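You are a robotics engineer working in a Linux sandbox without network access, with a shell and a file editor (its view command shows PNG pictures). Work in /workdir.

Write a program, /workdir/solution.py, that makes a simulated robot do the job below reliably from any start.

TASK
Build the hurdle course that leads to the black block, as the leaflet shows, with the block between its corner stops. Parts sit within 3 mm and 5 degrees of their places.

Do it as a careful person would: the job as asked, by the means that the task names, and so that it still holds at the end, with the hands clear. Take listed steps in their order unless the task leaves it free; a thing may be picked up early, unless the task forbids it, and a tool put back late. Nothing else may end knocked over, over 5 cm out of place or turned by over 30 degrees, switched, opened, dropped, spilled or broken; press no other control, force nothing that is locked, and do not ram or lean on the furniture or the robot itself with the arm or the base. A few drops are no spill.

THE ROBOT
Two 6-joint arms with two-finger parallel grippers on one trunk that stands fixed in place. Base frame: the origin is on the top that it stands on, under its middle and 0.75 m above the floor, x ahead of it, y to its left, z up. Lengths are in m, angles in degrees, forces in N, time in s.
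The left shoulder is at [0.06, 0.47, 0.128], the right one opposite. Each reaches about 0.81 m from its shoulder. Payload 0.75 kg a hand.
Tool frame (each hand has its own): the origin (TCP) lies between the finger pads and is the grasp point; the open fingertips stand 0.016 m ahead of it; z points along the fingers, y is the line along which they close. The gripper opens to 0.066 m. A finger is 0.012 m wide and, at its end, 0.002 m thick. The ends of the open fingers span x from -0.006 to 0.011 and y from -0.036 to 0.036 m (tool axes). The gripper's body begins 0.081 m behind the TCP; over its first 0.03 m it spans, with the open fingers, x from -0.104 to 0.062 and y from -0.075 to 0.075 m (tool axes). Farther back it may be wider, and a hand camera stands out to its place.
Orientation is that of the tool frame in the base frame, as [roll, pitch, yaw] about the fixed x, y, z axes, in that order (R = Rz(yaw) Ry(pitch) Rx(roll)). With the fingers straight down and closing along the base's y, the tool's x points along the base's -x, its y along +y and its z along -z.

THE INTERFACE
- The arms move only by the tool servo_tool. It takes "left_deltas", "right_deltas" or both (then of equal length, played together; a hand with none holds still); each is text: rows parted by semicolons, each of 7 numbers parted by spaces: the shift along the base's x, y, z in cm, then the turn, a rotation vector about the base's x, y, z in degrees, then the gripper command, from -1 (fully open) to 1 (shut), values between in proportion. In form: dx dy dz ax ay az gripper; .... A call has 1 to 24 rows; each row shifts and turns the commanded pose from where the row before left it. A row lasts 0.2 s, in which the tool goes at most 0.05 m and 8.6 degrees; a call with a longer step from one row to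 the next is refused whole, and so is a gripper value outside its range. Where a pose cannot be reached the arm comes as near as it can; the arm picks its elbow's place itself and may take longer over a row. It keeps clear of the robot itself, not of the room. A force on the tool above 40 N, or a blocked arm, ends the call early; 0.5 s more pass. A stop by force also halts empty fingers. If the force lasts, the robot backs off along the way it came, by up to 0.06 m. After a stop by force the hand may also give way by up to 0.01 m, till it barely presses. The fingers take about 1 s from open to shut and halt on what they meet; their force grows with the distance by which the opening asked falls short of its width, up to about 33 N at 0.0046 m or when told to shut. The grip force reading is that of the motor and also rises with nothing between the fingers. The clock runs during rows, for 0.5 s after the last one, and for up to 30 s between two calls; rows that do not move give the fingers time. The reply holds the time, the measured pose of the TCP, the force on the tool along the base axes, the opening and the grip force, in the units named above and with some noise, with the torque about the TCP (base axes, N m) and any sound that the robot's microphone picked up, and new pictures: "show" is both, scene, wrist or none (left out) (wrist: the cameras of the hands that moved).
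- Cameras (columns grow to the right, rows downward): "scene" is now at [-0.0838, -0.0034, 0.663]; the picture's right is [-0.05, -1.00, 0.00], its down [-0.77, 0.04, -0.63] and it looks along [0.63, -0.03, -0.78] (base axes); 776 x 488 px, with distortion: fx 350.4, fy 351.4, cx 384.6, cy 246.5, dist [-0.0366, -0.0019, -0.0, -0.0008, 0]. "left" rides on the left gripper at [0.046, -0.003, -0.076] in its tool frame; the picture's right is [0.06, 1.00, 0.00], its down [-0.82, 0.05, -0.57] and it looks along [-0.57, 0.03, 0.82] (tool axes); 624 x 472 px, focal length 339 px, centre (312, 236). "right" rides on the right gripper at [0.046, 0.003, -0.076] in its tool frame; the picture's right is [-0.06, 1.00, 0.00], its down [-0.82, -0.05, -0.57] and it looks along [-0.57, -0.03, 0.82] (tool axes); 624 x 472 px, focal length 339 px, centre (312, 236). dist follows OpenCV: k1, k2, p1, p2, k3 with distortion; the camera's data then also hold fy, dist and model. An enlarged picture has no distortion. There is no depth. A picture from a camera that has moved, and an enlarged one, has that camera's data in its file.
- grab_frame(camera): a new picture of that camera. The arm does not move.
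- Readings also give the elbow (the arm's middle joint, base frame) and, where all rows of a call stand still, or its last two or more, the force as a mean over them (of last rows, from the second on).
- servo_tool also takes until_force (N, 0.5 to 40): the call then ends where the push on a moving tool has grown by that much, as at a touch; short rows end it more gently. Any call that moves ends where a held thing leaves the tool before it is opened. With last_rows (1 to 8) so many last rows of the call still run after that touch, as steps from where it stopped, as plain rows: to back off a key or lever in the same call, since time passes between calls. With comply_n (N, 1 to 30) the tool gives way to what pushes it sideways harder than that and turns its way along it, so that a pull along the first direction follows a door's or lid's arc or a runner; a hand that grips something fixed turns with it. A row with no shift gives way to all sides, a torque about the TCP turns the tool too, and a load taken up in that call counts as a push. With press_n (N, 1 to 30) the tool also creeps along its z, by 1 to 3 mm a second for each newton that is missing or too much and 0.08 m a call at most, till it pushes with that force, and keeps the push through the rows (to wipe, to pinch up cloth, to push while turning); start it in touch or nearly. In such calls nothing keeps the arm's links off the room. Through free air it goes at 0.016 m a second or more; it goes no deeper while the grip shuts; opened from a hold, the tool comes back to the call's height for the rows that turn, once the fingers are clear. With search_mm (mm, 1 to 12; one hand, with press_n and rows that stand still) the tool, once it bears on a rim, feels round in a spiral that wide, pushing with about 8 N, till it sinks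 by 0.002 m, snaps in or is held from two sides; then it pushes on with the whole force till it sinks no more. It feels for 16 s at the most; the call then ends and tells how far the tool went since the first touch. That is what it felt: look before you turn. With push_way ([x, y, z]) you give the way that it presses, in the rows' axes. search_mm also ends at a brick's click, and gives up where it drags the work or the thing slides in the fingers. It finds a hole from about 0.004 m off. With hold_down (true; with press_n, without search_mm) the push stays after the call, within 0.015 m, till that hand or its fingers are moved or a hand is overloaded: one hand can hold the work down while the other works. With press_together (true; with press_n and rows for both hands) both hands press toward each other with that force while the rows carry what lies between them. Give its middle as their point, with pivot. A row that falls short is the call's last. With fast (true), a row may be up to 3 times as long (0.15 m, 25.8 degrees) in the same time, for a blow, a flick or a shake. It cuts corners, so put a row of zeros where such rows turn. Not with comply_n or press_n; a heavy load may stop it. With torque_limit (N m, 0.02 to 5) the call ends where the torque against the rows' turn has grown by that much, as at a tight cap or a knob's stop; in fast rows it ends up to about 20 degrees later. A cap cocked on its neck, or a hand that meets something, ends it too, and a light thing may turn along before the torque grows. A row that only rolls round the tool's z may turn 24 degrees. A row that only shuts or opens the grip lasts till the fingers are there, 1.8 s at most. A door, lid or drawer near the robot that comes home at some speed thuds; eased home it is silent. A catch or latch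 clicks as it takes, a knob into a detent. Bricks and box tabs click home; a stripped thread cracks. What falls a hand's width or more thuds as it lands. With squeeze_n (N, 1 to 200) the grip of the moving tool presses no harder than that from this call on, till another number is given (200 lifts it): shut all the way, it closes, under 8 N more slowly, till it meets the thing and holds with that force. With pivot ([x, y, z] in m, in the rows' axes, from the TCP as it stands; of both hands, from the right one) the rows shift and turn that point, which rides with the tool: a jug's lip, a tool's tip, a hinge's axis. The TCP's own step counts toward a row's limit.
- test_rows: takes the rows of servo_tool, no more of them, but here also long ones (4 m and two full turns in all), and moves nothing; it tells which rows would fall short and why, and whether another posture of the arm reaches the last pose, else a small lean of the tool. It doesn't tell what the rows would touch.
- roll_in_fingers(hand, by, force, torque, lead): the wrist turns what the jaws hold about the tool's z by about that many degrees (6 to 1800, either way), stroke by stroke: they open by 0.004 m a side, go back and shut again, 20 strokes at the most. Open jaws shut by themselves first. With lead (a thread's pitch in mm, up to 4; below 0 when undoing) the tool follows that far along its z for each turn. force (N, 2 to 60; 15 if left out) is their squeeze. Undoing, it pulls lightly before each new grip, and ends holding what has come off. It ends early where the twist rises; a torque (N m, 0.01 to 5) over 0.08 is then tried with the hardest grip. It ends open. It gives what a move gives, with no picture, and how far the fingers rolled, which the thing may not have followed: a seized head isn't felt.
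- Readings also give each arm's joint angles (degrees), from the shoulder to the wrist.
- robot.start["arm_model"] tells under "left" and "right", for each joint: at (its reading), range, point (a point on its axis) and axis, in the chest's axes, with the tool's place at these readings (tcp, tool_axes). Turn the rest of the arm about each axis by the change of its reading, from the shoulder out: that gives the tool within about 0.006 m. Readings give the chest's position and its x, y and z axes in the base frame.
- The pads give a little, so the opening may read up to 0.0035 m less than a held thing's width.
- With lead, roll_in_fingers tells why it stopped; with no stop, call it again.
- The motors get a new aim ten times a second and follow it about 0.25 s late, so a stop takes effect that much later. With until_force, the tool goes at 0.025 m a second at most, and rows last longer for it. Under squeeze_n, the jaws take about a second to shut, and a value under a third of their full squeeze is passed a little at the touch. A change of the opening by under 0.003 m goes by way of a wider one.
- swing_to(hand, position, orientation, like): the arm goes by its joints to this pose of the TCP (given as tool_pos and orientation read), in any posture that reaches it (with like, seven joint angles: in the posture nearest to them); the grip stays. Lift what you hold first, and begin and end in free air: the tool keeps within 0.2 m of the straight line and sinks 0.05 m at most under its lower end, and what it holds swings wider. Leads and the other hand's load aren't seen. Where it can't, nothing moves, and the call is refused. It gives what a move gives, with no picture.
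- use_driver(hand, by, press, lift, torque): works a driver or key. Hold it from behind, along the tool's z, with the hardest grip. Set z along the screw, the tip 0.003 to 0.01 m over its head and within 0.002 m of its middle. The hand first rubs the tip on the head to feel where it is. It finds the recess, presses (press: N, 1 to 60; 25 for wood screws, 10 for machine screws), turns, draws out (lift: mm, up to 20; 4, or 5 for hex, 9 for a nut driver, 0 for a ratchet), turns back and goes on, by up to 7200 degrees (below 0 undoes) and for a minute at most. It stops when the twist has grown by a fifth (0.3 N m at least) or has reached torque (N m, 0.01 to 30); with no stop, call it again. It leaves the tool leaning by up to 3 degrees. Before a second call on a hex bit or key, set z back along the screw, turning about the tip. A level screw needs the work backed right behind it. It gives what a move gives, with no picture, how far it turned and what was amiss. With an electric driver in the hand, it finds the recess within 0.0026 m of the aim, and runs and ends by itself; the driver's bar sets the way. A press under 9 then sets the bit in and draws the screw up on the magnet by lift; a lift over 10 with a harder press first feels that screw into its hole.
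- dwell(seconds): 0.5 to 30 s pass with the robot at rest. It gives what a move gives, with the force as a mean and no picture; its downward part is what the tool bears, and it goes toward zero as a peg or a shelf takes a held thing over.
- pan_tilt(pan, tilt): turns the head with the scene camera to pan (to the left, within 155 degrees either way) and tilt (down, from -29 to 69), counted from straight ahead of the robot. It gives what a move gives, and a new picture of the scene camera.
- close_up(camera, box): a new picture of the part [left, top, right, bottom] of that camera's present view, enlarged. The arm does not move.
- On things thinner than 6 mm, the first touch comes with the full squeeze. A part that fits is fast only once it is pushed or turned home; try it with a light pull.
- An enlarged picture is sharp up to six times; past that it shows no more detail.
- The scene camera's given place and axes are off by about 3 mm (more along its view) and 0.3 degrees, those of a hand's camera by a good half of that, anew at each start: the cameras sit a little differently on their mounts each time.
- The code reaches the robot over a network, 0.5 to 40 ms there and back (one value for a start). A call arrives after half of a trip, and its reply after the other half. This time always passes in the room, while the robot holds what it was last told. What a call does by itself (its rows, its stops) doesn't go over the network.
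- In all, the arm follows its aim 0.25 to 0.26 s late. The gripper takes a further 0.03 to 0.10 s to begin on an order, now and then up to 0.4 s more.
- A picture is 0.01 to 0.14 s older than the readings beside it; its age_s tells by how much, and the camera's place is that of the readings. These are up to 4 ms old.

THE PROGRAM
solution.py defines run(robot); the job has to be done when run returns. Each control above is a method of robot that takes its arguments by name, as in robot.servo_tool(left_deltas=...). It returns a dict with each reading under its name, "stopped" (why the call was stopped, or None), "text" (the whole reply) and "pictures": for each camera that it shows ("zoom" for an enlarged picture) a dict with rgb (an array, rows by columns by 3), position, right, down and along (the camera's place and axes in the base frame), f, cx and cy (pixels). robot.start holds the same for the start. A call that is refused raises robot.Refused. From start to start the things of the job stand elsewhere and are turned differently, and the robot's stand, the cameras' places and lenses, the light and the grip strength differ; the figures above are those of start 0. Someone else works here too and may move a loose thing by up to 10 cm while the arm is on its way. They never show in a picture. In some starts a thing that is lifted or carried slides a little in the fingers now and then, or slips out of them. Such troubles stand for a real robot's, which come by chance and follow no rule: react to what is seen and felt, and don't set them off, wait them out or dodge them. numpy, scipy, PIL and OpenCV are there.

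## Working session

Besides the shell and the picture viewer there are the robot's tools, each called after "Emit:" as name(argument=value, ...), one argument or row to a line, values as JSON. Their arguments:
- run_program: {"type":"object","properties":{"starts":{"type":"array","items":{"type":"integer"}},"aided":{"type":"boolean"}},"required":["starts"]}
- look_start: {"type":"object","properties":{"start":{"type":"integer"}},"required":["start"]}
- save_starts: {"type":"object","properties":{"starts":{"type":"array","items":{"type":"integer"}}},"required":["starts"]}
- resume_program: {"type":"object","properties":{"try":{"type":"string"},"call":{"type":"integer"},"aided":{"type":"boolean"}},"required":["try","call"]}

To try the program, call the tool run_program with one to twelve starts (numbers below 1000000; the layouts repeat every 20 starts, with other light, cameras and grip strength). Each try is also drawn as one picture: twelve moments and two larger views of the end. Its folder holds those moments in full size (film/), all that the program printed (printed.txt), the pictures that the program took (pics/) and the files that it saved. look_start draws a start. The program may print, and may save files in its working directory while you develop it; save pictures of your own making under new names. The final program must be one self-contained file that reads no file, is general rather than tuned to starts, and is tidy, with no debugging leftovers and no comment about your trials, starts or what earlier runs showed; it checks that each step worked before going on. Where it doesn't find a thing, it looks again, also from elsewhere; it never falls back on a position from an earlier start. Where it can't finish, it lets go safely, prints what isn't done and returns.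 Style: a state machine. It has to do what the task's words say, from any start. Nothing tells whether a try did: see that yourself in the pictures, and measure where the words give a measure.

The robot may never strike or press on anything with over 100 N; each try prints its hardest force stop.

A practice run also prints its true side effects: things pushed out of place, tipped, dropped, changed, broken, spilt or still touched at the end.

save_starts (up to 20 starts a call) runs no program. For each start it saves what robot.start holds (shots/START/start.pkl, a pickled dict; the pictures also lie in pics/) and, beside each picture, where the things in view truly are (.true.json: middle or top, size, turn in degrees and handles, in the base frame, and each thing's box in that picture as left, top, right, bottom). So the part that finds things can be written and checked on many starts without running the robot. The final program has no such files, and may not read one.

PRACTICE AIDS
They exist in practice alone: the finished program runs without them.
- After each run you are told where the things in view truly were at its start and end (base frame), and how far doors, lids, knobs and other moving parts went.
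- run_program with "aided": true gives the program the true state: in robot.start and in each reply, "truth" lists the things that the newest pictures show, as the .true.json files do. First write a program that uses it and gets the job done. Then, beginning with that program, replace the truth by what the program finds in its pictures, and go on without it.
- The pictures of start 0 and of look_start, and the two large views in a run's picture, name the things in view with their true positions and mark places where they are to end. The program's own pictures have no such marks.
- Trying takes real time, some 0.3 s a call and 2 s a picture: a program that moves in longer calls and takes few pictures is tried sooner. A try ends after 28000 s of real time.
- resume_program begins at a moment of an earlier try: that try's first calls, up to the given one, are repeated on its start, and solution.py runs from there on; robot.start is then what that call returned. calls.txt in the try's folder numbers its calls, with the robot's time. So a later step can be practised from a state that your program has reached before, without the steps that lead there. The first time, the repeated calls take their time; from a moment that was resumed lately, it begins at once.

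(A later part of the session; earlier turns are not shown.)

```bash
cd /workdir && sed -n 1,75p src/e_world.py && sed -n 385,450p src/e_world.py && sed -n 100,213p src/b_kit.py
```

```text
# ---------------------------------------------------------------- what stands on the table

FLAT_DOUBT = np.r_[1e-4, 1e-4, 0.05, 0.01, 0.01, 1e-5]
SEATED_DOUBT = np.r_[0.05, 0.05, 0.1, 0.003, 0.003, 0.003]
HELD_DOUBT = np.r_[0.7 * DEG, 4 * DEG, 0.7 * DEG, 2 * MM, 0.8 * MM, 2 * MM]
MAST = Solid(np.vstack([round_points([(0, 65)], 12), round_points([(450, 40)], 12) - (0.08, 0, 0)]))
ARM_FOOT = Solid(round_points([(0, 112), (25, 112), (135, 60)], 12))
TRUNK = [(MAST, pose((0.01, 0, 0)))] + [(ARM_FOOT, pose((x, y, 0))) for x, y, _ in SHOULDERS.values()]
SEARCH_RANGE = 0.66


@dataclass(eq=False)
class Part:
    """A part that has been found, with the close view that showed it. One view alone can mislead."""
    kind: Kind
    frame: np.ndarray
    view: View = None
    examined: bool = True

    @property
    def centre(self):
        return apply(self.frame, self.kind.shape.centre)

    @property
    def solids(self):
        return [(solid, self.frame) for solid in self.kind.shape.solids]


def gap_between(one, other):
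    """The distance between two parts, seen from above."""
    first, second = (apply(part.frame, part.kind.shape.cloud)[:, :2] for part in (one, other))
    return cKDTree(first).query(second)[0].min()


def sits_in(goal, frame):
    """Whether a measured pose is that of a goal. Sockets, stops and grooves leave no play but upward
    and along a bar, so more error of measurement is allowed in the other directions."""
    shape, twins = goal.kind.shape, goal.frame @ np.array(goal.kind.symmetries)
    x, y, z = (apply(inverse(goal.frame) @ frame, shape.centre) - shape.centre) / MM
    if abs(x) > (1.9 if goal.kind is BAR else 4) or abs(y) > 4 or not -5 < z < 2:
        return False
    if shape.axis is None:
        return turned_alike(twins, frame, 4.5 * DEG).any()
    return min(angle_between(frame[:3, shape.axis], twin[:3, shape.axis]) for twin in twins) < 4.5 * DEG


class Relief:
    """A height map of the obstacles, widened by a few margins, on a grid of millimetres."""
    CORNER, CELLS = np.array([-0.3, -1.0]), (1200, 2000)
    MARGINS = np.array([0, 1.5, 3, 6, 12]) * MM
    OVERHEAD = np.array([0.8, 1.2, 1.6, 9]) * MM
    LEVEL = 0.1 * MM

    def __init__(self, solids):
        self.heights = np.zeros(self.CELLS, np.uint16)
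        for solid, frame in solids:
            self.draw(solid, frame)
        self.maps = [self.heights]
        for radius in (2, 1, 3, 6):
            disc = np.uint8(np.hypot(*np.mgrid[-radius:radius + 1, -radius:radius + 1]) < radius + 0.2)
            self.maps.append(cv2.dilate(self.maps[-1], disc if radius > 1 else np.ones((3, 3), np.uint8)))

    def draw(self, solid, frame):
        corners = (apply(frame, solid.points)[:, :2] - self.CORNER) / MM
        low = np.clip(corners.min(0) - 3, 0, self.CELLS).astype(int)
        high = np.clip(corners.max(0) + 4, 0, self.CELLS).astype(int)
        x, y = (np.arange(low[k], high[k], dtype=np.float32) * MM + self.CORNER[k] for k in (0, 1))
        top, bottom = np.full((len(x), len(y)), 6.0, np.float32), np.full((len(x), len(y)), -6.0, np.float32)
        for a, b, c, d in solid.planes @ inverse(frame):
            level = (solid.radius * 0.7 - d - a * x[:, None] - b * y) / (c if abs(c) > 1e-6 else 1e-6)
            if c > -1e-6:
                top = np.minimum(top, level)
            else:
                bottom = np.maximum(bottom, level)
        window = self.heights[low[0]:high[0], low[1]:high[1]]
        return False

    def coverage(self, part, view):
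        """The share of a part's visible bulk that has its colour in a view (None if it is hidden)."""
        shape = part.kind.shape
        points = np.vstack([solid.centre + (solid.points - solid.centre) * share for share in (0.3, 0.6)
                            for solid in shape.solids if solid.coloured and solid is not PEG])
        points = apply(part.frame, points)
        seen = view.behind(self.fixtures + self.part_solids(without=part)).shows(points, margin=2.5 * MM)
        return sample(view.colour(shape.colour), view.project(points[seen])).mean() if seen.mean() > 0.2 else None

    def fit_seated(self, part, view, sigma):
        """Fits a part of the course to a close view; which way a post's groove runs doesn't show under a bar."""
        if any(other.kind is BAR and gap_between(part, other) < 3 * MM for other in self.parts):
            return fit_part(part.kind.shape, part.frame, [view], sigma)
        return fit_alike(part.kind, part.frame, [view], sigma)

    def find_seated(self, goal, view, look_at):
        """Adds the part that sits in or close to a goal, if a wide view shows one there."""
        part, shape = Part(goal.kind, goal.frame), goal.kind.shape
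        if (self.coverage(part, view) or 0) > 0.35:
            close = look_at(part.centre, shape.size * 1.2, self.solids())
            fit = self.fit_seated(part, close, np.r_[0.02, 0.02, 0.1, 0.004, 0.004, 0.0005])
            if fit.match > 0.55:
                self.parts.append(Part(goal.kind, goal.frame if sits_in(goal, fit.frame) else fit.frame, close))

    def gather(self, view, look_at):
        """Looks in a wide view for the parts that are missing; look_at takes a close view with the same camera."""
        for kind in sorted(KINDS, key=lambda kind: -kind.shape.size * (kind is not BAR)):
            for goal in self.goals:
                if goal.kind is kind and self.missing(kind) and not self.part_in(goal):
                    self.find_seated(goal, view, look_at)
            while self.missing(kind) and self.find_part(kind, view, look_at):
                pass

    def survey(self):
        """With the head camera: forgets the parts that are gone and looks for all that are missing.
        A post of the course that doesn't show may be hidden by a bar that isn't accounted for."""
        view = self.overview()
        shares = {part: self.coverage(part, view) for part in self.parts}
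        gone = [part for part, share in shares.items() if share is not None and share < 0.6]
        if self.missing(BAR) or any(part.kind is BAR for part in gone):
            gone = [part for part in gone if part.kind not in POSTS.values() or part in self.loose_parts()]
        self.parts = [part for part in self.parts if part not in gone]
        moved = not self.plate_stays(view) and self.find_plate(view) is not None
        if moved or len(gone) > 1 or not self.floors:
            self.find_fixtures(view)
        self.gather(view, self.look_at)

    # ---- the state of the course

    def missing(self, kind):
        return sum(part.kind is kind for part in self.parts) < kind.count

    def part_in(self, goal):
        """The known part that sits in a goal, or None."""
        return next((part for part in self.parts if part.kind is goal.kind and sits_in(goal, part.frame)), None)

    def open_goals(self):
        """The goals of the leaflet's first unfinished step."""
        left = [goal for goal in self.goals if not self.part_in(goal)]
        return [goal for goal in left if goal.step == left[0].step]

    def loose_parts(self, kinds=KINDS):
        seated = [self.part_in(goal) for goal in self.goals]
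        return [part for part in self.parts if part.kind in kinds and part not in seated]

def quarter_turns(count):
    return [turn(2, k * 2 * np.pi / count) for k in range(count)]


@dataclass(eq=False)
class Kind:
    """A sort of part. Rests are the directions of its own frame that can point up when it lies loose;
    set_downs are (direction up when let go, direction up when settled, cost); lookalikes are turns
    that change its look but little; leeway is how far off its place it may be let go, lengthwise."""
    name: str
    count: int
    shape: Shape
    symmetries: list
    rests: list
    set_downs: list
    grips: list
    tilts: range = range(-180, 180, 10)
    favourite_tilt: float = 10
    yaw_step: float = 15
    sinks: float = PEG_LENGTH
    leeway: float = np.inf
    lookalikes: tuple = (np.eye(4),)

    @cached_property
    def grasps(self):
        return grasps_of(self.shape, self.grips, self.tilts, self.favourite_tilt)

    @cached_property
    def resting_turns(self):
        """The ways it can lie, without those that look the same."""
        turns = []
        for rest, yaw in itertools.product(self.rests, np.arange(0, 360, self.yaw_step)):
            frame = turn(2, yaw * DEG) @ upright_turn(rest)
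            twins = frame @ np.array(self.symmetries)
            if not turns or abs(twins[:, None] - np.array(turns)).max((2, 3)).min() > 1e-6:
                turns.append(frame)
        return turns


def tilted(roll, tilt):
    """The direction that lies tilt degrees from z, toward the heading roll."""
    return (turn(2, roll * DEG) @ turn(1, tilt * DEG))[:3, 2]


def post_kind(colour, height):
    levels = [(max(height - 45, height * 0.55), 0.0), (height - 14, 0.5), ((height - 11) / 2, 1.0)]
    return Kind(f'{colour} post', 2, post_shape(colour, height), quarter_turns(2),
                [UP, tilted(0, 90), tilted(90, 90)],
                [(UP, UP, 1.0)] + [(tilted(roll, 90), tilted(roll, 90), 0.0) for roll in (0, 90)],
                [(heading, (0, 0, level), 18, overreach, cost + extra) for heading in (0, 90)
                 for level, cost in levels for overreach, extra in ((12, 0.0), (6, 0.4))],
                yaw_step=10, lookalikes=tuple(quarter_turns(4)[:2]))


TIPPED = tilted(225, 40)
STOP = Kind('corner stop', 4,
            Shape('orange', [PEG, block_solid((-6, -6, 0), (22, 5.9, 16), 1.4),
                             block_solid((-6, -6, 0), (5.9, 22, 16), 1.4)]),
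            quarter_turns(1), [UP, TIPPED, -UP, tilted(0, 90), tilted(90, 90), tilted(225, 90)],
            [(TIPPED, TIPPED, 0.5)] + [(tilted(roll, tilt), tilted(roll, 90), cost)
                                       for roll in (0, 90) for tilt, cost in ((90, 0.0), (110, 1.0))],
            [(heading + flip, centre, width, overreach, cost) for flip in (0, 180)
             for heading, centre, width, overreach, cost in (
                 (0, (0, 8, 8), 28, 5, 0.0), (90, (8, 0, 8), 28, 5, 0.0), (45, (8, 8, 8), 38.4, 5, 0.6),
                 (0, (0, 8, 8), 28, 2.5, 1.2), (90, (8, 0, 8), 28, 2.5, 1.2),
                 (0, (17, 0, 8), 11.9, 4, 1.5), (90, (0, 17, 8), 11.9, 4, 1.5),
                 (0, (0, 0, -6.5), 11.5, 3, 2.0), (90, (0, 0, -6.5), 11.5, 3, 2.0))])
BLOCK = Kind('block', 1,
             Shape('black', [Solid(np.array([(end * x, side * y, z) for end in (-1, 1) for side in (-1, 1) for x, y, z
                                             in ((51.2, 25.3, 0), (51.2, 25.3, 70), (50.6, 22.6, 75.3))]) * MM)]),
             quarter_turns(2), [UP, tilted(0, 90), tilted(90, 90)], [(UP, UP, 0.0)],
             [(0, (x, 0, z), 50.6, 14, cost)
              for x, z, cost in ((0, 56, 0.0), (-15, 56, 1.5), (15, 56, 1.5), (0, 38, 2.0))],
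             favourite_tilt=0, yaw_step=6, sinks=16 * MM, leeway=1.6 * MM)
POSTS = {colour: post_kind(colour, height) for colour, (_, height) in HURDLES.items()}
CONE = Kind('start cone', 1,
            Shape('purple', [PEG, Solid(round_points([(0, 13), (14.4, 13), (34.6, 3.6)], 48))], axis=2, twist=12 * DEG),
            quarter_turns(4), [UP] + [tilted(roll, tilt) for roll in (0, 22, 45, 68) for tilt in (90, 114)],
            [(UP, UP, 0.0)] + [(tilted(roll, 90), tilted(roll, 90), 1.0) for roll in range(0, 90, 15)],
            [(heading, (0, 0, 7.2), 26, overreach, cost) for heading in range(0, 90, 15)
             for overreach, cost in ((4.2, 0.0), (8, 0.2))], tilts=range(25, 290, 10), favourite_tilt=25)
BAR = Kind('bar', 3, bar_shape(),
           [turn(0, roll * DEG) @ flip for roll in range(0, 360, 10) for flip in quarter_turns(2)],
           [UP], [(UP, UP, 0.0)],
           [(0, (side * x, 0, 0), 12, overreach, min((x / 25) ** 2, 3 + x / 30) + cost)
            for overreach, cost, places in ((4, 0.0, (0, 15, 30, 45, 57, 69)), (2, 2.0, (0, 20, 45, 69)))
            for x in places for side in ((1, -1) if x else (1,))],
           tilts=range(-30, 41, 10), favourite_tilt=0, yaw_step=3, sinks=5 * MM, leeway=1.2 * MM)
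KINDS = [STOP, BLOCK, *POSTS.values(), CONE, BAR]


@dataclass(eq=False)
class Goal:
    """A place of the course; goals of one step may be filled in any order."""
    step: int
    kind: Kind
    frame: np.ndarray
    name: str


def course_goals(plate):
    """The places in the leaflet's order; the bars go from the lowest to the highest."""
    def at(x, y, height=0.0, yaw=0):
        return plate @ pose((x * MM, y * MM, PLATE_TOP + height * MM)) @ turn(2, yaw * DEG)

    steps = [[(STOP, at(*hole, yaw=90 * k), f'corner stop {k + 1}') for k, hole in enumerate(STOP_HOLES)],
             [(BLOCK, at(*BLOCK_PLACE), 'block')]]
    steps += [[(POSTS[colour], at(side * POST_X, y), f'{word} {colour} post')
               for side, word in ((1, 'far'), (-1, 'near'))] for colour, (y, _) in HURDLES.items()]
    steps += [[(CONE, at(*START_HOLE), 'start cone')]]
    steps += [[(BAR, at(0, y, height + BAR_OVER_POST), f'bar on the {colour} posts')]
              for colour, (y, height) in reversed(HURDLES.items())]
    return [Goal(number, *entry) for number, step in enumerate(steps) for entry in step]
```

```bash
cd /workdir && cat src/d_arm.py
```

```text
# ---------------------------------------------------------------- the arms

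SHOULDERS = {'left': (0.06, 0.47, 0.128), 'right': (0.06, -0.47, 0.128)}
JOINT_SIGNS = {'left': np.array([-1, 1, 1, -1, 1, -1]), 'right': np.ones(6)}
UPPER_ARM, FOREARM, HAND = np.array([0.05955, 0, 0.3]), 0.3, 0.1997
REACH = 0.585
LINK = block_solid((-50, -50, -40), (65, 50, 345))
JOINT_LOW = np.array([-150, -98, 33, -115, 15, -170]) * DEG
JOINT_HIGH = np.array([150, 66, 168, 115, 121, 170]) * DEG
TYPICAL_LOAD = np.array([1, 7, 3.5, 0.3, 0.3, 0.05])
JOINT_SAG = np.array([0, -1.2, -0.35, -0.27, -0.24, -0.1]) * DEG
JOINT_FRICTION = np.array([0.14, 0.57, 0.37, 0.13, 0.18, 0.16]) * DEG
LOAD_FRICTION = np.array([0, 0.43, 0, 0, 0, 0]) * DEG
JOINT_STILL = np.array([0.02, 0.02, 0.025, 0.06, 0.06, 0.15]) * DEG
MODEL_DOUBT = np.r_[np.full(6, 2 * DEG), np.array([0.01, 1, 1, 0.4, 0.4, 0.1]) * DEG,
                    np.full(3, 0.3 * DEG), np.full(3, 5 * MM), np.full(3, 0.2 * DEG), np.full(3, 1.5 * MM)]
MODEL_NOISE = np.r_[np.full(3, 0.08 * DEG), np.full(3, 0.3 * MM)]
HAND_MIDDLE = np.array([-30, 0, -80]) * MM
FAST, SLOW, GENTLE = 32 * MM, 10 * MM, 3.5 * MM


def spins(axis, angles):
    i, j = (axis + 1) % 3, (axis + 2) % 3
    result = np.zeros(np.shape(angles) + (3, 3))
    result[..., axis, axis] = 1
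    result[..., i, i] = result[..., j, j] = np.cos(angles)
    result[..., j, i] = np.sin(angles)
    result[..., i, j] = -np.sin(angles)
    return result


def links_of(joints):
    """The elbow, the wrist and the rotation after each joint, from the shoulder."""
    rotations = list(itertools.accumulate((spins(axis, joints[..., k]) for k, axis in enumerate((2, 1, 1, 2, 1, 2))),
                                          np.matmul))
    elbow = rotations[1] @ UPPER_ARM
    return elbow, elbow + rotations[2][..., 2] * FOREARM, rotations


def tool_of(joints):
    _, wrist, rotations = links_of(joints)
    frames = np.zeros(joints.shape[:-1] + (4, 4))
    frames[..., :3, :3], frames[..., :3, 3], frames[..., 3, 3] = rotations[5], wrist + rotations[5][..., 2] * HAND, 1
    return frames


def joints_of(frames):
    """Joint angles for tool poses counted from the shoulder; out of reach the arm is stretched."""
    wrist = frames[..., :3, 3] - HAND * frames[..., :3, 2]
    upper, offset = np.linalg.norm(UPPER_ARM), np.arctan2(UPPER_ARM[0], UPPER_ARM[2])
    bend = np.arccos(np.clip(((wrist ** 2).sum(-1) - upper ** 2 - FOREARM ** 2) / (2 * upper * FOREARM), -1, 1))
    waist = np.arctan2(wrist[..., 1], wrist[..., 0])
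    shoulder = (np.arctan2(np.hypot(wrist[..., 0], wrist[..., 1]), wrist[..., 2]) - offset
                - np.arctan2(FOREARM * np.sin(bend), upper + FOREARM * np.cos(bend)))
    rest = np.swapaxes(spins(2, waist) @ spins(1, shoulder + bend + offset), -1, -2) @ frames[..., :3, :3]
    return np.stack([waist, shoulder, bend + offset, np.arctan2(rest[..., 1, 2], rest[..., 0, 2]),
                     np.arccos(np.clip(rest[..., 2, 2], -1, 1)), np.arctan2(rest[..., 2, 1], -rest[..., 2, 0])], -1)


def within_limits(joints):
    return ((joints > JOINT_LOW) & (joints < JOINT_HIGH)).all(-1)


def load_of(joints):
    """The torque of the arm's weight on each joint, as a share of a typical one."""
    elbow, wrist, rotations = links_of(joints)
    forward, hand = rotations[2][..., 2], rotations[5]
    masses = [(0.8, elbow * 0.7), (0.35, elbow + forward * 0.1), (0.45, elbow + forward * 0.24),
              (0.12, wrist + hand[..., 2] * 0.045), (0.6, wrist + hand @ (-0.015, 0, 0.085))]
    hinges = [(0 * elbow, rotations[0][..., 1]), (elbow, rotations[0][..., 1]), (wrist, forward),
              (wrist, rotations[3][..., 1]), (wrist, hand[..., 2])]
    torques = [sum((axis * np.cross(centre - point, -9.81 * mass * UP)).sum(-1) for mass, centre in masses[k:])
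               for k, (point, axis) in enumerate(hinges)]
    return np.stack([0 * torques[0]] + torques, -1) / TYPICAL_LOAD


def leading(readings, way):
    """The command that brings the joints to these readings against their weight and, going that way, their friction."""
    load = load_of(readings)
    return readings + JOINT_SAG * load + (JOINT_FRICTION + LOAD_FRICTION * abs(load)) * way


def read_pose(reply, side):
    return pose(reply[f'{side}_tool_pos'], Rotation.from_euler('xyz', reply[f'{side}_orientation'], True).as_matrix())


def subdivided(path, stride, swing=6.5 * DEG):
    """The joint path, without its first point, in steps that move the tool by a stride at the most.
    The shoulder of a nearly stretched arm goes slowly, as its friction would read as a great force."""
    path = np.asarray(path)
    dense = np.vstack([np.linspace(a, b, 12, endpoint=False) for a, b in zip(path, path[1:])] + [path[-1:]])
    tools = tool_of(dense)
    steps = abs(np.diff(dense, axis=0))
    steps[:, 1] /= np.sin((dense[1:, 2] - 11 * DEG).clip(30 * DEG, 90 * DEG)) ** 4
    turned = np.arccos(np.clip(((tools[1:, :3, :3] * tools[:-1, :3, :3]).sum((1, 2)) - 1) / 2, -1, 1))
    effort = np.maximum(np.linalg.norm(np.diff(tools[:, :3, 3], axis=0), axis=1) / stride,
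                        np.maximum(turned, steps.max(1)) / swing)
    done = np.r_[0, np.cumsum(effort + 1e-9)]
    wanted = np.linspace(0, done[-1], int(done[-1]) + 2)[1:]
    return np.stack([np.interp(wanted, done, column) for column in dense.T], 1)


class Interrupted(Exception):
    """A move ended early or somewhere else than it should."""


class Arm:
    """One arm. Its joints are the true angles, which a calibration derives from the readings."""

    def __init__(self, robot, side):
        self.robot, self.side, self.shoulder = robot, side, pose(SHOULDERS[side])
        self.errors, self.sightings = np.zeros(len(MODEL_DOUBT)), []
        self.doubt = np.diag(MODEL_DOUBT ** 2)
        self.told_mount = inverse(read_pose(robot.start, side)) @ told_pose(robot.start['pictures'][side])
        self.white = white_of(robot.start['pictures'][side])
        self.grip, self.way, self.command, self.synced = -1.0, np.zeros(6), None, False
        self.note(robot.start)

    def note(self, reply):
        self.reading = joints_of(inverse(self.shoulder) @ read_pose(reply, self.side))
        self.opening = reply[f'{self.side}_gripper_width']
        return reply

    def look(self, point=None, half_width=None, screens=()):
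        """A view of the hand's camera, enlarged round a point if one is given; the hand is among its screens."""
        if point is None:
            picture = self.robot.grab_frame(camera=self.side)['pictures'][self.side]
        else:
            picture = enlarged(self.robot, self.side, self.robot.start['pictures'][self.side],
                               self.tool @ self.mount, point, half_width)
        self.reading = joints_of(inverse(self.shoulder) @ told_pose(picture) @ inverse(self.told_mount))
        fingers = hand_solids(self.tool, self.opening)[:2]
        return View(picture, self.tool @ self.mount, self.white, fingers + list(screens))

    # ---- the calibrated model

    def cameras_at(self, readings, errors):
        joints = readings + errors[:6] + errors[6:12] * load_of(readings)
        return nudged(self.shoulder, errors[12:18]) @ tool_of(joints) @ nudged(self.told_mount, errors[18:])

    @property
    def base(self):
        return nudged(self.shoulder, self.errors[12:18])

    @property
    def mount(self):
        return nudged(self.told_mount, self.errors[18:])

    @property
    def joints(self):
        return self.reading + self.errors[:6] + self.errors[6:12] * load_of(self.reading)

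    @property
    def tool(self):
        return self.tools_at(self.joints)

    def tools_at(self, joints):
        return self.base @ tool_of(joints)

    def distance_to(self, tool):
        return np.linalg.norm(self.tool[:3, 3] - tool[:3, 3])

    def crowding(self, tools):
        """How likely the robot is to keep the hand from these poses for being too near its shoulder, 0 to 1."""
        middles = tools[..., :3, :3] @ HAND_MIDDLE + tools[..., :3, 3]
        return 1 - ramp(np.linalg.norm(middles - (*self.shoulder[:2, 3], 0.09), axis=-1), 0.195, 0.04)

    def forearm_points(self, joints):
        """Points along the underside of the forearm."""
        elbow, wrist, _ = links_of(joints)
        middle = apply(self.base, elbow[:, None] + (wrist - elbow)[:, None] * np.linspace(0, 1.1, 16)[:, None])
        return np.hstack([middle + offset for offset in np.array([(0, 0, -45), (25, 25, -35), (25, -25, -35),
                                                                  (-25, 25, -35), (-25, -25, -35)]) * MM])

    def link_solids(self, into):
        """The upper arm and the forearm as they stand, in the frame into which a pose leads."""
        elbow, _, rotations = links_of(self.joints)
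        return [(LINK, into @ self.base @ frame) for frame in (pose(rotation=rotations[1]), pose(elbow, rotations[2]))]

    def solve(self, tools):
        return joints_of(inverse(self.base) @ tools)

    def camera_slopes(self, readings):
        """The cameras at some readings, and how they move with each error of the model."""
        cameras = self.cameras_at(readings, self.errors)
        moved = np.array([self.cameras_at(readings, self.errors + step) for step in np.eye(len(self.errors)) * 1e-6])
        skew = moved[..., :3, :3] @ np.swapaxes(cameras[:, :3, :3], 1, 2)
        steps = np.concatenate([skew[..., (2, 0, 1), (1, 2, 0)], moved[..., :3, 3] - cameras[:, :3, 3]], -1)
        return cameras, steps.transpose(1, 2, 0) / 1e-6

    def camera_doubt(self):
        slope = self.camera_slopes(self.reading[None])[1][0]
        return np.sqrt(np.diag(slope @ self.doubt @ slope.T) + MODEL_NOISE ** 2)

    def learn(self, sighting):
        """Refits the model with one more measured camera pose."""
        spread = np.linalg.inv(sighting.weight + np.eye(6)) + np.diag(MODEL_NOISE ** 2)
        self.sightings.append((self.reading, sighting.frame, np.linalg.inv(spread)))
        readings, frames, weights = (np.array(column) for column in zip(*self.sightings))
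        for _ in range(4):
            cameras, slopes = self.camera_slopes(readings)
            gaps = np.array([difference(camera, frame) for camera, frame in zip(cameras, frames)])
            trust = 1 / np.maximum(1, np.einsum('ni,nij,nj->n', gaps, weights, gaps) / 20) ** 0.5
            weighted = np.swapaxes(slopes, 1, 2) @ weights * trust[:, None, None]
            self.doubt = np.linalg.inv((weighted @ slopes).sum(0) + np.diag(MODEL_DOUBT ** -2))
            self.errors = self.errors + self.doubt @ ((weighted @ gaps[..., None]).sum(0)[:, 0]
                                                      - self.errors / MODEL_DOUBT ** 2)

    # ---- moving

    def swing(self, tool):
        """Goes by the robot's own path to a pose as it reads, after which the command is known."""
        angles = np.insert(joints_of(inverse(self.shoulder) @ tool) * JOINT_SIGNS[self.side], 2, 0) / DEG
        reply = self.note(self.robot.swing_to(
            hand=self.side, position=tool[:3, 3].tolist(), like=angles.tolist(),
            orientation=Rotation.from_matrix(tool[:3, :3]).as_euler('xyz', degrees=True).tolist()))
        if reply['stopped']:
            self.command = None
            raise Interrupted(reply['stopped'])
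        self.command, self.way, self.synced = tool, np.zeros(6), True

    def send(self, commands):
        """Plays commanded tool poses, one to a row."""
        rows, last, self.command = [], self.command, None
        for command in commands:
            step = difference(last, command)
            count = int(max(np.linalg.norm(step[:3]) / (8.3 * DEG), np.linalg.norm(step[3:]) / 0.048)) + 1
            row = (*step[3:] * 100 / count, *step[:3] / DEG / count, self.grip)
            rows += [' '.join(f'{value:.4f}' for value in row)] * count
            last = command
        for first in range(0, len(rows), 24):
            reply = self.note(self.robot.servo_tool(**{f'{self.side}_deltas': ';'.join(rows[first:first + 24])}))
            if reply['stopped'] or 'out of reach' in reply['text']:
                raise Interrupted(reply['stopped'] or 'a pose was out of reach')
        self.command = last

    def follow(self, legs, stride, free=True):
        """Moves along legs of joint angles, pausing at the corners and leading each joint by its friction.
        In free air, a share of what the arm falls short by is put down to a drift of the command."""
        start, mark, aims = self.joints, self.reading, []
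        for leg in legs:
            joints = subdivided([start, *np.atleast_2d(leg)], stride)
            readings = joints - self.errors[:6] - self.errors[6:12] * load_of(joints - self.errors[:6])
            before = readings[0] - joints[0] + start
            for reading in readings:
                moved = abs(reading - mark) > JOINT_STILL
                way, mark = np.where(moved, np.sign(reading - mark), self.way), np.where(moved, reading, mark)
                if (way != self.way)[:3].any() and (stride < FAST or reading is readings[0] or not aims):
                    aims.append(leading(before, way))
                self.way, before = way, reading
                aims.append(leading(reading, way))
            aims.append(aims[-1])
            start = joints[-1]
        self.send(self.shoulder @ tool_of(np.array(aims)))
        short = before - self.reading
        if free:
            if self.distance_to(self.tools_at(start)) > 15 * MM or abs(short).max() > 4 * DEG:
                self.command = None
                raise Interrupted('the arm did not get there')
            drift = difference(tool_of(self.reading + short.clip(-DEG, DEG)), tool_of(self.reading))
            self.command = nudged(self.command, 0.4 * drift)

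    def line_to(self, tool):
        """Joint angles along the straight way from the present tool pose to another."""
        start = self.tool
        step = difference(start, tool)
        shares = np.linspace(0, 1, int(np.linalg.norm(step[3:]) / (8 * MM)) + 2)[1:]
        joints = self.solve(np.array([nudged(start, step * share) for share in shares]))
        if abs(np.diff(np.vstack([self.joints, joints]), axis=0)).max() > 60 * DEG:
            raise Interrupted('no straight way')
        return joints

    def glide(self, tool, stride=SLOW, free=True):
        self.follow([self.line_to(tool)], stride, free)

    def settle(self, tool, tolerances, point=(0, 0, 0)):
        """Corrects until a point of the tool is within the tolerances (sideways, in height) of where it belongs."""
        for _ in range(3):
            miss = difference(self.tool, tool, point)
            if np.hypot(*miss[3:5]) < tolerances[0] and abs(miss[5]) < tolerances[1] and abs(miss[:3]).max() < DEG:
                break
            self.glide(tool)

    def set_opening(self, opening):
        self.grip = float(np.clip(1 - 2 * opening / OPEN, -1, 1))
        self.send([self.command] * 2)

    def regain(self):
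        """After a move that ended early, takes the command to be what would hold the arm where it is."""
        self.command, self.synced = self.shoulder @ tool_of(leading(self.reading, self.way)), False

    def back_off(self, shift):
        """Shifts the command as it stands, which leaves the arm free of whatever it pressed on."""
        before = self.reading
        self.send([shifted(self.command, shift * share) for share in np.linspace(0.2, 1, 5)])
        self.way = np.where(abs(self.reading - before) > JOINT_STILL, np.sign(self.reading - before), self.way)
        if not self.synced:
            self.regain()
```

```bash
cd /workdir && cat w/l.sh && ls runs | tail -12 && grep -n -i "block" runs/028_start132/log.txt | head -20 | cut -c1-220
```

```text
#!/bin/bash
awk -v a=$2 -v b=$3 '{n=substr($0,2,4)+0} n>=a && n<=b' /workdir/runs/$1*/log.txt | grep -v -E "  sight|SURVEY -> EX|EXAMINE ->|== done|  learn" | cut -c1-${4:-190}
027_start123
027_start125
027_start127
027_start128
027_start129
027_start131
028_start132
028_start134
028_start136
028_start137
028_start138
028_start139
36:[ 106  180]   remeasure block True [0.85 0.96] [ 97 132] merits [2.69 2.69 2.69] rot[ 0.4 -0.5  0.7] mm[ 1.7 -0.3  0.1] 
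126:[ 262  389] CHOOSE -> INSPECT block left cost 1.3 w51 open 66 lean 21 at [426. 137.  58.]
127:[ 265  393]   remeasure block True [1.   0.95] [ 86 131] merits [2.79] rot[-0.  -0.1 -0.1] mm[-0.3  0.5 -1.4] 
128:[ 265  394] INSPECT -> GRASP block left cost 1.3 w51 open 66 lean 21 at [426. 137.  57.]
131:[ 275  411] CARRY -> SEAT block lean 21
139:[ 288  429] PRINT The block does not sit right.
140:[ 288  429]   check block 0.83 [75] rot[ 2.4 -5.8 -1.2] mm[ 2.1 -0.2 -2.5]
145:[ 294  439] CHOOSE -> INSPECT block right cost 0.1 w51 open 66 lean 6 at [282. -60.  74.]
146:[ 297  444]   remeasure block True [0.92] [77] merits [2.64] rot[-2.9  5.9  0.9] mm[-0.4 -1.4  1.7] 
147:[ 297  444] INSPECT -> CHOOSE block right cost 0.1 w51 open 66 lean 6 at [282. -60.  74.]
```

```bash
cd /workdir && sed -n 170,300p src/e_world.py
```

```text
                                              for part in self.parts if not part.examined and part is not without])

    def floor_under(self, points):
        """The height of the table, board or plate under each point, or of the socket or notch there."""
        heights = np.zeros(len(points))
        for solid, frame in self.floors:
            local = apply(inverse(frame), points)[:, :2]
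            inside = (abs(local - solid.centre[:2]) < np.ptp(solid.points[:, :2], axis=0) / 2 - MM).all(1)
            depth = 3 * MM if solid in RACKS else 0 if solid.size > 0.1 else HOLDER_DEPTH
            heights[inside] = np.maximum(heights[inside], solid.points[:, 2].max() - depth)
        return heights

    def settled(self, shape, frame, way=UP):
        """The pose moved along a direction until the shape rests on what is under it."""
        for _ in range(3):
            points = apply(frame, shape.cloud)
            frame = shifted(frame, -way / way[2] * (points[:, 2] - self.floor_under(points)).min())
        return frame

    # ---- pictures of the head camera

    def look_at(self, point, half_width, screens=()):
        picture = enlarged(self.robot, 'scene', self.picture, self.camera, point, half_width)
        return View(picture, self.camera, self.white, screens, 1.2 * MM)

    def overview(self):
        """The head camera's whole view without distortion, with sharper enlargements of the table set in."""
        picture, scale = self.picture, 2.3
        plain = self.robot.grab_frame(camera='scene')['pictures']['scene']['rgb']
        lens = np.array([[picture['f'], 0, picture['cx'] - 0.5], [0, picture['fy'], picture['cy'] - 0.5], [0, 0, 1]])
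        focal, size = picture['f'] * scale, (np.array(plain.shape[1::-1]) * scale).astype(int)
        ideal = np.array([[focal, 0, size[0] / 2 - 0.5], [0, focal, size[1] / 2 - 0.5], [0, 0, 1]])
        distortion = np.array(picture['dist'], float)
        grid = cv2.initUndistortRectifyMap(lens, distortion, None, ideal, tuple(size), cv2.CV_32FC1)
        straight = cv2.remap(plain, *grid, cv2.INTER_LINEAR)
        whole = View({'rgb': straight, 'f': focal, 'cx': size[0] / 2, 'cy': size[1] / 2}, self.camera, self.white)
        for y in (0.42, -0.42, 0.0):
            tile = self.look_at(np.array([0.35, y, 0]), 0.235)
            ratio = focal / tile.focal
            warp = np.c_[np.eye(2) * ratio, whole.middle - tile.middle * ratio]
            cv2.warpAffine(tile.rgb, warp, tuple(size), whole.rgb, cv2.INTER_LINEAR, cv2.BORDER_TRANSPARENT)
        return whole

    # ---- the things that stay

    def turn_head(self, pan, tilt):
        """Turns the head and calibrates its camera on the plate; False if it doesn't see the plate."""
        self.picture = self.robot.pan_tilt(pan=pan, tilt=tilt)['pictures']['scene']
        self.camera, self.white = told_pose(self.picture), white_of(self.picture)
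        camera = self.find_plate(self.overview())
        if camera is not None:
            self.camera = camera
        return camera is not None

    def find_plate(self, view):
        """Finds the plate by its marks; gives the head camera's pose as they show it, or None."""
        cell = 2 * MM
        ground = np.moveaxis(np.mgrid[-0.1:0.8:cell, -0.7:0.7:cell, PLATE_TOP:1], 0, -1)[:, :, 0]
        dark = cv2.GaussianBlur(sample(darkness(view, 25), view.project(ground)), (0, 0), 0.8)
        probes, weights = mark_probes()
        found = []
        for yaw in np.arange(0, 360, 2) * DEG:
            stencil = np.zeros((181, 181), np.float32)
            np.add.at(stencil, tuple(np.round(apply(turn(2, yaw), probes)[:, :2] / cell + 90).astype(int).T), weights)
            _, score, _, (column, row) = cv2.minMaxLoc(cv2.matchTemplate(dark, stencil, cv2.TM_CCORR))
            found.append((score, pose((*ground[row + 90, column + 90, :2], 0)) @ turn(2, yaw)))
        plate = max(found, key=lambda entry: entry[0])[1]
        views = [self.look_at(apply(plate, (0, y, PLATE_TOP)), 0.1) for y in (-0.085, 0.085)]
        sighting = sight_plate(views, plate, np.r_[np.full(3, 0.03), np.full(3, 0.02)], (14, 10, 6, 4, 2, 2))
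        if sighting.match < (0.35 if self.goals else 0.6) or sighting.count < 80:
            return None
        seen = self.camera @ inverse(sighting.frame) @ plate
        self.plate = pose((*seen[:2, 3], 0)) @ turn(2, np.arctan2(seen[1, 0], seen[0, 0]))
        self.goals = course_goals(self.plate)
        return self.plate @ inverse(plate) @ sighting.frame

    def plate_stays(self, view):
        """Whether the plate's marks show where they are expected."""
        seen, found, ends, normals = mark_edges(view.behind(self.solids()[1:]), self.plate, 3)
        gaps = abs(((ends - view.project(apply(self.plate, MARK_POINTS))) * normals).sum(1))
        return (found & (gaps < 1.2)).sum() >= 0.4 * seen.sum()

    def find_upright(self, shape, view, mask, area, yaws):
        """The best place for a big upright thing within an area (low x, high x, low y, high y) of the plate's frame."""
        seeds = [self.plate @ pose((x, y, 0)) for x in np.arange(*area[:2], 0.08) for y in np.arange(*area[2:], 0.08)]
        found = [(0.0, None)]
        for seed in seeds:
            if sample(mask, view.project(apply(seed, shape.cloud[::7]))).mean() > 0.3:
                found.append(match_silhouettes(shape, view, [seed @ turn(2, yaw * DEG) for yaw in yaws], mask, 0.06)[0])
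        score, frame = max(found, key=lambda entry: entry[0])
        if score < 0.45:
            return None
        frames = [frame @ turn(2, yaw * DEG) for yaw in range(-6, 7, 2)]
        _, frame = match_silhouettes(shape, view, frames, mask, 0.02)[0]
        return fit_part(shape, frame, [view], FLAT_DOUBT, (12, 8, 5, 3, 2)).frame

    def find_fixtures(self, view):
        """Finds the kit boards with their holders, and the things that stand at the back."""
        self.floors, self.fixtures = [(PLATE.solids[0], self.plate)], list(TRUNK)
        view = view.behind(self.floors)
        filled = cv2.morphologyEx(view.colour('wood'), cv2.MORPH_CLOSE, np.ones((35, 35), np.uint8))

        def blackness(choice):
            fittings, frame = choice
            inner = [apply(frame, (solid.points + solid.centre) / 2) for solid in fittings.solids]
            return sum(sample(view.colour('black'), view.project(points)).mean() - 0.3 for points in inner)

        for side in (-1, 1):
            area = (-0.12, 0.17, *sorted((side * 0.2, side * 0.5)))
            board = self.find_upright(BOARD, view, filled, area, range(-45, 45, 9))
            if board is None:
                continue
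            fittings, board = max(itertools.product(FITTINGS, board @ quarter_turns(4)), key=blackness)
            close = self.look_at(board[:3, 3], 0.12)
            close.slack = 0.1 * MM
            board = fit_part(fittings, board, [close], FLAT_DOUBT / 2, (8, 6, 4, 3, 2, 1.5)).frame
            self.floors += [(solid, board) for solid in BOARD.solids + fittings.solids]
            filled *= 1 - silhouette(BOARD, board, view)
        for shape, mask, yaws in ((CARTON, filled, (-12, 0, 12)), (LEAFLET, view.colour('paper'), (-12, 0, 12)),
                                  (BOTTLE, view.colour('crimson'), (0,))):
            frame = self.find_upright(shape, view, mask, (0.12, 0.45, -0.65, 0.65), yaws)
            if frame is not None:
                self.fixtures += [(solid, frame) for solid in shape.solids]

    # ---- the parts

    def lying_guesses(self, kind, view, point):
        """All resting poses of a kind that put its centre where a view shows a point."""
        pixel, guesses = view.project(point), []
        floor = self.floor_under(view.ground(pixel, 0.02)[None])[0]
        for frame in kind.resting_turns:
```

```bash
cd /workdir && sed -n 126,200p runs/028_start132/log.txt | cut -c1-200; grep -h "check block" runs/02[478]*/log.txt | cut -c1-120
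```

```text
[ 262  389] CHOOSE -> INSPECT block left cost 1.3 w51 open 66 lean 21 at [426. 137.  58.]
[ 265  393]   remeasure block True [1.   0.95] [ 86 131] merits [2.79] rot[-0.  -0.1 -0.1] mm[-0.3  0.5 -1.4] 
[ 265  394] INSPECT -> GRASP block left cost 1.3 w51 open 66 lean 21 at [426. 137.  57.]
[ 270  399] GRASP -> CARRY 
[ 272  401]   held [0.74 0.86] [64 85] rot[-0.  -0.6 -0.4] mm[-0.3 -0.9  0.6] w 50.60 
[ 275  411] CARRY -> SEAT block lean 21
[ 277  415]   held [0.72 0.6 ] [63  3] rot[-0.6  1.6  0.4] mm[-1.4 -0.1  0.5] w 50.60 
[ 278  417]   sight 15 0.94 rot[ 0. -0.  0.] mm[0.2 0.2 0. ]
[ 282  421]   push True [-0.9 0.5 25.6] [ 0.4 0.8 21.6] [ 0.3 0.4 19.3] *[0.8 0.4 0.5]
[ 284  424]   held [0.69 0.  ] [61  0] rot[ 0.2 -1.4  0.2] mm[ 0.1  0.1 -0.2] w 50.60 
[ 284  424] SEAT -> RELEASE 
[ 287  428]   sight 72 0.87 rot[-0.1 -0.3  0.1] mm[-1.   0.2  0.3]
[ 287  428]   learn left 72 0.87 before rot[-0.1 -0.3  0.1] mm[-1.   0.2  0.3] after rot[-0.1 -0.3  0.1] mm[-0.9  0.2  0.2]
[ 288  429] PRINT The block does not sit right.
[ 288  429]   check block 0.83 [75] rot[ 2.4 -5.8 -1.2] mm[ 2.1 -0.2 -2.5]
[ 288  429] RELEASE -> SURVEY 
[ 294  438] SURVEY -> EXAMINE 
[ 294  438] EXAMINE -> CHOOSE 
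[ 294  438] == done 4 known 15
[ 294  439] CHOOSE -> INSPECT block right cost 0.1 w51 open 66 lean 6 at [282. -60.  74.]
[ 297  444]   remeasure block True [0.92] [77] merits [2.64] rot[-2.9  5.9  0.9] mm[-0.4 -1.4  1.7] 
[ 297  444] INSPECT -> CHOOSE block right cost 0.1 w51 open 66 lean 6 at [282. -60.  74.]
[ 297  444] == done 5 known 15
[ 297  444] CHOOSE -> INSPECT blue post left cost 0.1 w18 open 34 lean 0 at [296. 492.  84.]
[ 301  451]   remeasure blue post True [1. 1.] [56 85] merits [2.9  2.73] rot[ 0.1 -0.   0.5] mm[-0.3 -0.   0.4] 
[ 301  451] INSPECT -> GRASP blue post left cost 0.1 w18 open 34 lean 0 at [296. 492.  85.]
[ 307  458] GRASP -> CARRY 
[ 309  460]   held [0.86 0.98] [43 51] rot[-0.6  0.1  0.1] mm[ 0.3 -0.7  1.1] w 16.90 
[ 311  466] CARRY -> SEAT far blue post lean 0
[ 313  468]   held [0.98 1.  ] [50 37] rot[0.1 0.1 0.4] mm[-0.3  0.   0.2] w 16.90 
[ 314  469]   sight 29 0.81 rot[ 0. -0.  0.] mm[ 0.1 -0.1  0.3]
[ 318  473]   push True [ 0.5 0.9 23.8] [ 0.5 0.1 17.3] [-0.4 0. 14.7] *[ 0.2 -0.1 -0.3]
[ 320  475]   held [0.94 1.  ] [47 27] rot[ 0.   0.1 -0.2] mm[-0.1  0.1  0.1] w 16.90 
[ 320  475] SEAT -> RELEASE 
[ 324  479]   sight 29 0.91 rot[ 0.1 -0.  -0. ] mm[ 0.1 -0.2  0.3]
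[ 324  479]   learn left 29 0.91 before rot[ 0.1 -0.  -0. ] mm[ 0.1 -0.2  0.3] after rot[ 0.1 -0.  -0. ] mm[ 0.1 -0.2  0.3]
[ 325  480]   check far blue post 1.00 [58] rot[ 0.  -0.   0.8] mm[-0.  -0.  -0.5]
[ 325  480] RELEASE -> SURVEY 
[ 331  489] SURVEY -> EXAMINE 
[ 331  489] EXAMINE -> CHOOSE 
[ 331  489] == done 6 known 15
[ 331  490] CHOOSE -> INSPECT blue post left cost 0.1 w18 open 34 lean 0 at [366. 495.  84.]
[ 333  493]   remeasure blue post True [1. 1.] [57 87] merits [2.89 2.72] rot[ 0.2 -0.1  1. ] mm[-0.2  0.   0.6] 
[ 333  493] INSPECT -> GRASP blue post left cost 0.1 w18 open 34 lean 0 at [366. 495.  85.]
[ 338  499] GRASP -> CARRY 
[ 340  501]   held [0.98 0.98] [49 56] rot[-0.8 -0.1  0.1] mm[ 0.4 -0.7  0.7] w 16.90 
[ 342  507] CARRY -> SEAT near blue post lean 1
[ 344  508]   held [0.94 1.  ] [47 24] rot[ 0.2 -0.   0.6] mm[-0.  -0.1  0. ] w 16.90 
[ 345  509]   sight 35 0.92 rot[ 0. -0.  0.] mm[ 0.2 -0.1  0.4]
[ 349  514]   push True [-0.3 -0.4 22.1] [-0.2 -0.5 18.3] [ 0.5 -0.6 15.2] *[ 0.4 -0.1 -0.2]
[ 351  515]   held [0.92 1.  ] [46 12] rot[-0.1 -0.2 -0.7] mm[ 0.1  0.1 -0.2] w 16.90 
[ 351  515] SEAT -> RELEASE 
[ 355  522]   sight 78 0.83 rot[ 0.1  0.1 -0.1] mm[-0.1 -0.2  0.1]
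[ 355  522]   learn left 78 0.83 before rot[ 0.1  0.1 -0.1] mm[-0.1 -0.2  0.1] after rot[ 0.1  0.1 -0.1] mm[-0.1 -0.2  0.1]
[ 356  523]   check near blue post 1.00 [57] rot[-0.1 -0.3  0.4] mm[-0.3  0.1  1.1]
[ 356  523] RELEASE -> SURVEY 
[ 362  531] SURVEY -> EXAMINE 
[ 362  531] EXAMINE -> CHOOSE 
[ 362  531] == done 7 known 15
[ 362  532] CHOOSE -> INSPECT yellow post left cost 0.1 w18 open 34 lean 0 at [297. 404.  66.]
[ 365  536]   remeasure yellow post True [0.97 0.99] [70 83] merits [2.87 2.66] rot[ 0.1 -0.1  0.1] mm[0.2 0.5 0.5] 
[ 365  536] INSPECT -> GRASP yellow post left cost 0.1 w18 open 34 lean 0 at [297. 405.  67.]
[ 370  543] GRASP -> CARRY 
[ 372  545]   held [0.86 1.  ] [68 52] rot[ 0.3 -0.7 -0.3] mm[-0.  -0.7  2.2] w 17.30 
[ 373  549] CARRY -> SEAT near yellow post lean 1
[ 375  551]   held [0.87 0.  ] [67  0] rot[-0.2 -0.5 -0.2] mm[ 0.3  0.  -0.3] w 17.30 
[ 376  552]   sight 47 0.96 rot[-0. -0. -0.] mm[-0.6 -0.   0.7]
[ 380  557]   push True [-0.2 -0.4 23.3] [-0.6 0.8 17.7] [-0.3 0.3 14. ] *[-1.2 0. -0.9]
[ 382  559]   held [0.85 0.  ] [66  0] rot[ 0.  -0.2  0.2] mm[ 0.1 -0.  -0.2] w 17.30 
[ 382  559] SEAT -> RELEASE 
[ 386  564]   sight 84 0.99 rot[ 0.1 -0.2 -0. ] mm[-0.8 -0.1 -0.2]
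[ 386  564]   learn left 84 0.99 before rot[ 0.1 -0.2 -0. ] mm[-0.8 -0.1 -0.2] after rot[ 0.  -0.2 -0. ] mm[-0.7 -0.1 -0.2]
[ 387  564]   check near yellow post 0.96 [67] rot[ 0.  -0.1  0.1] mm[ 0.3  0.2 -0.1]
[ 387  564] RELEASE -> SURVEY 
[ 393  574] SURVEY -> EXAMINE 
[ 322  424]   check block 0.77 [63] rot[-0.2 -0.2  0.1] mm[-0.1 -0.9 -0.5]
[ 272  368]   check block 0.99 [85] rot[-0.1 -0.2 -0.1] mm[-0.3  0.4 -0.4]
[ 324  404]   check block 1.00 [86] rot[ 0.1 -0.1  0.1] mm[-0.4 -0.1 -0.2]
[ 332  454]   check block 0.99 [83] rot[-0.5  0.   0. ] mm[ 0.4 -0.4 -0.4]
[ 332  412]   check block 0.82 [67] rot[-0.1 -0.1  0.1] mm[ 0.9 -0.4 -0.6]
[ 434  542]   check block 0.70 [55] rot[ 0.  -9.2 -0.7] mm[1.7 1.6 7.1]
[ 469  585]   check block 0.81 [68] rot[-0.5  0.1 -0.3] mm[ 1.9  0.8 -0.6]
[ 305  429]   check block 0.99 [83] rot[-0.2  0.1  0.1] mm[-0.2 -0.7 -0.4]
[ 330  426]   check block 0.93 [67] rot[-0.2  0.2 -0.1] mm[ 0.5  0.2 -0. ]
[ 331  464]   check block 0.99 [78] rot[-0.1  0.   0.2] mm[ 0.   0.8 -0.4]
[ 310  414]   check block 0.97 [77] rot[-0.4  0.  -0.1] mm[ 0.5  1.2 -0.3]
[ 289  409]   check block 0.95 [82] rot[-0.8 -0.1  0.2] mm[-0.2 -0.3 -0.2]
[ 314  459]   check block 0.99 [78] rot[-0.6  0.  -0.2] mm[ 1.1  0.7 -0.3]
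[ 303  403]   check block 0.99 [87] rot[ 1.2 -0.  -0.4] mm[-1.5  0.1 -0.3]
[ 306  423]   check block 0.97 [70] rot[-0.3  0.   0.4] mm[ 1.3  0.  -0.3]
[ 288  429]   check block 0.83 [75] rot[ 2.4 -5.8 -1.2] mm[ 2.1 -0.2 -2.5]
[ 310  449]   check block 0.99 [83] rot[-0.1 -0.1 -0. ] mm[-0.8 -0.3 -0.6]
[ 304  439]   check block 0.96 [81] rot[-0.5  0.2 -0.1] mm[ 0.1  0.7 -0.3]
[ 286  418]   check block 0.86 [67] rot[-0.3  0.2  0.3] mm[ 0.1  1.4 -0.7]
[ 333  449]   check block 0.99 [72] rot[-0.3 -0.  -0. ] mm[ 0.9 -1.9 -0.6]
[ 291  403]   check block 0.96 [77] rot[-0.2 -0.1  0.2] mm[ 1.1  1.7 -0.3]
```

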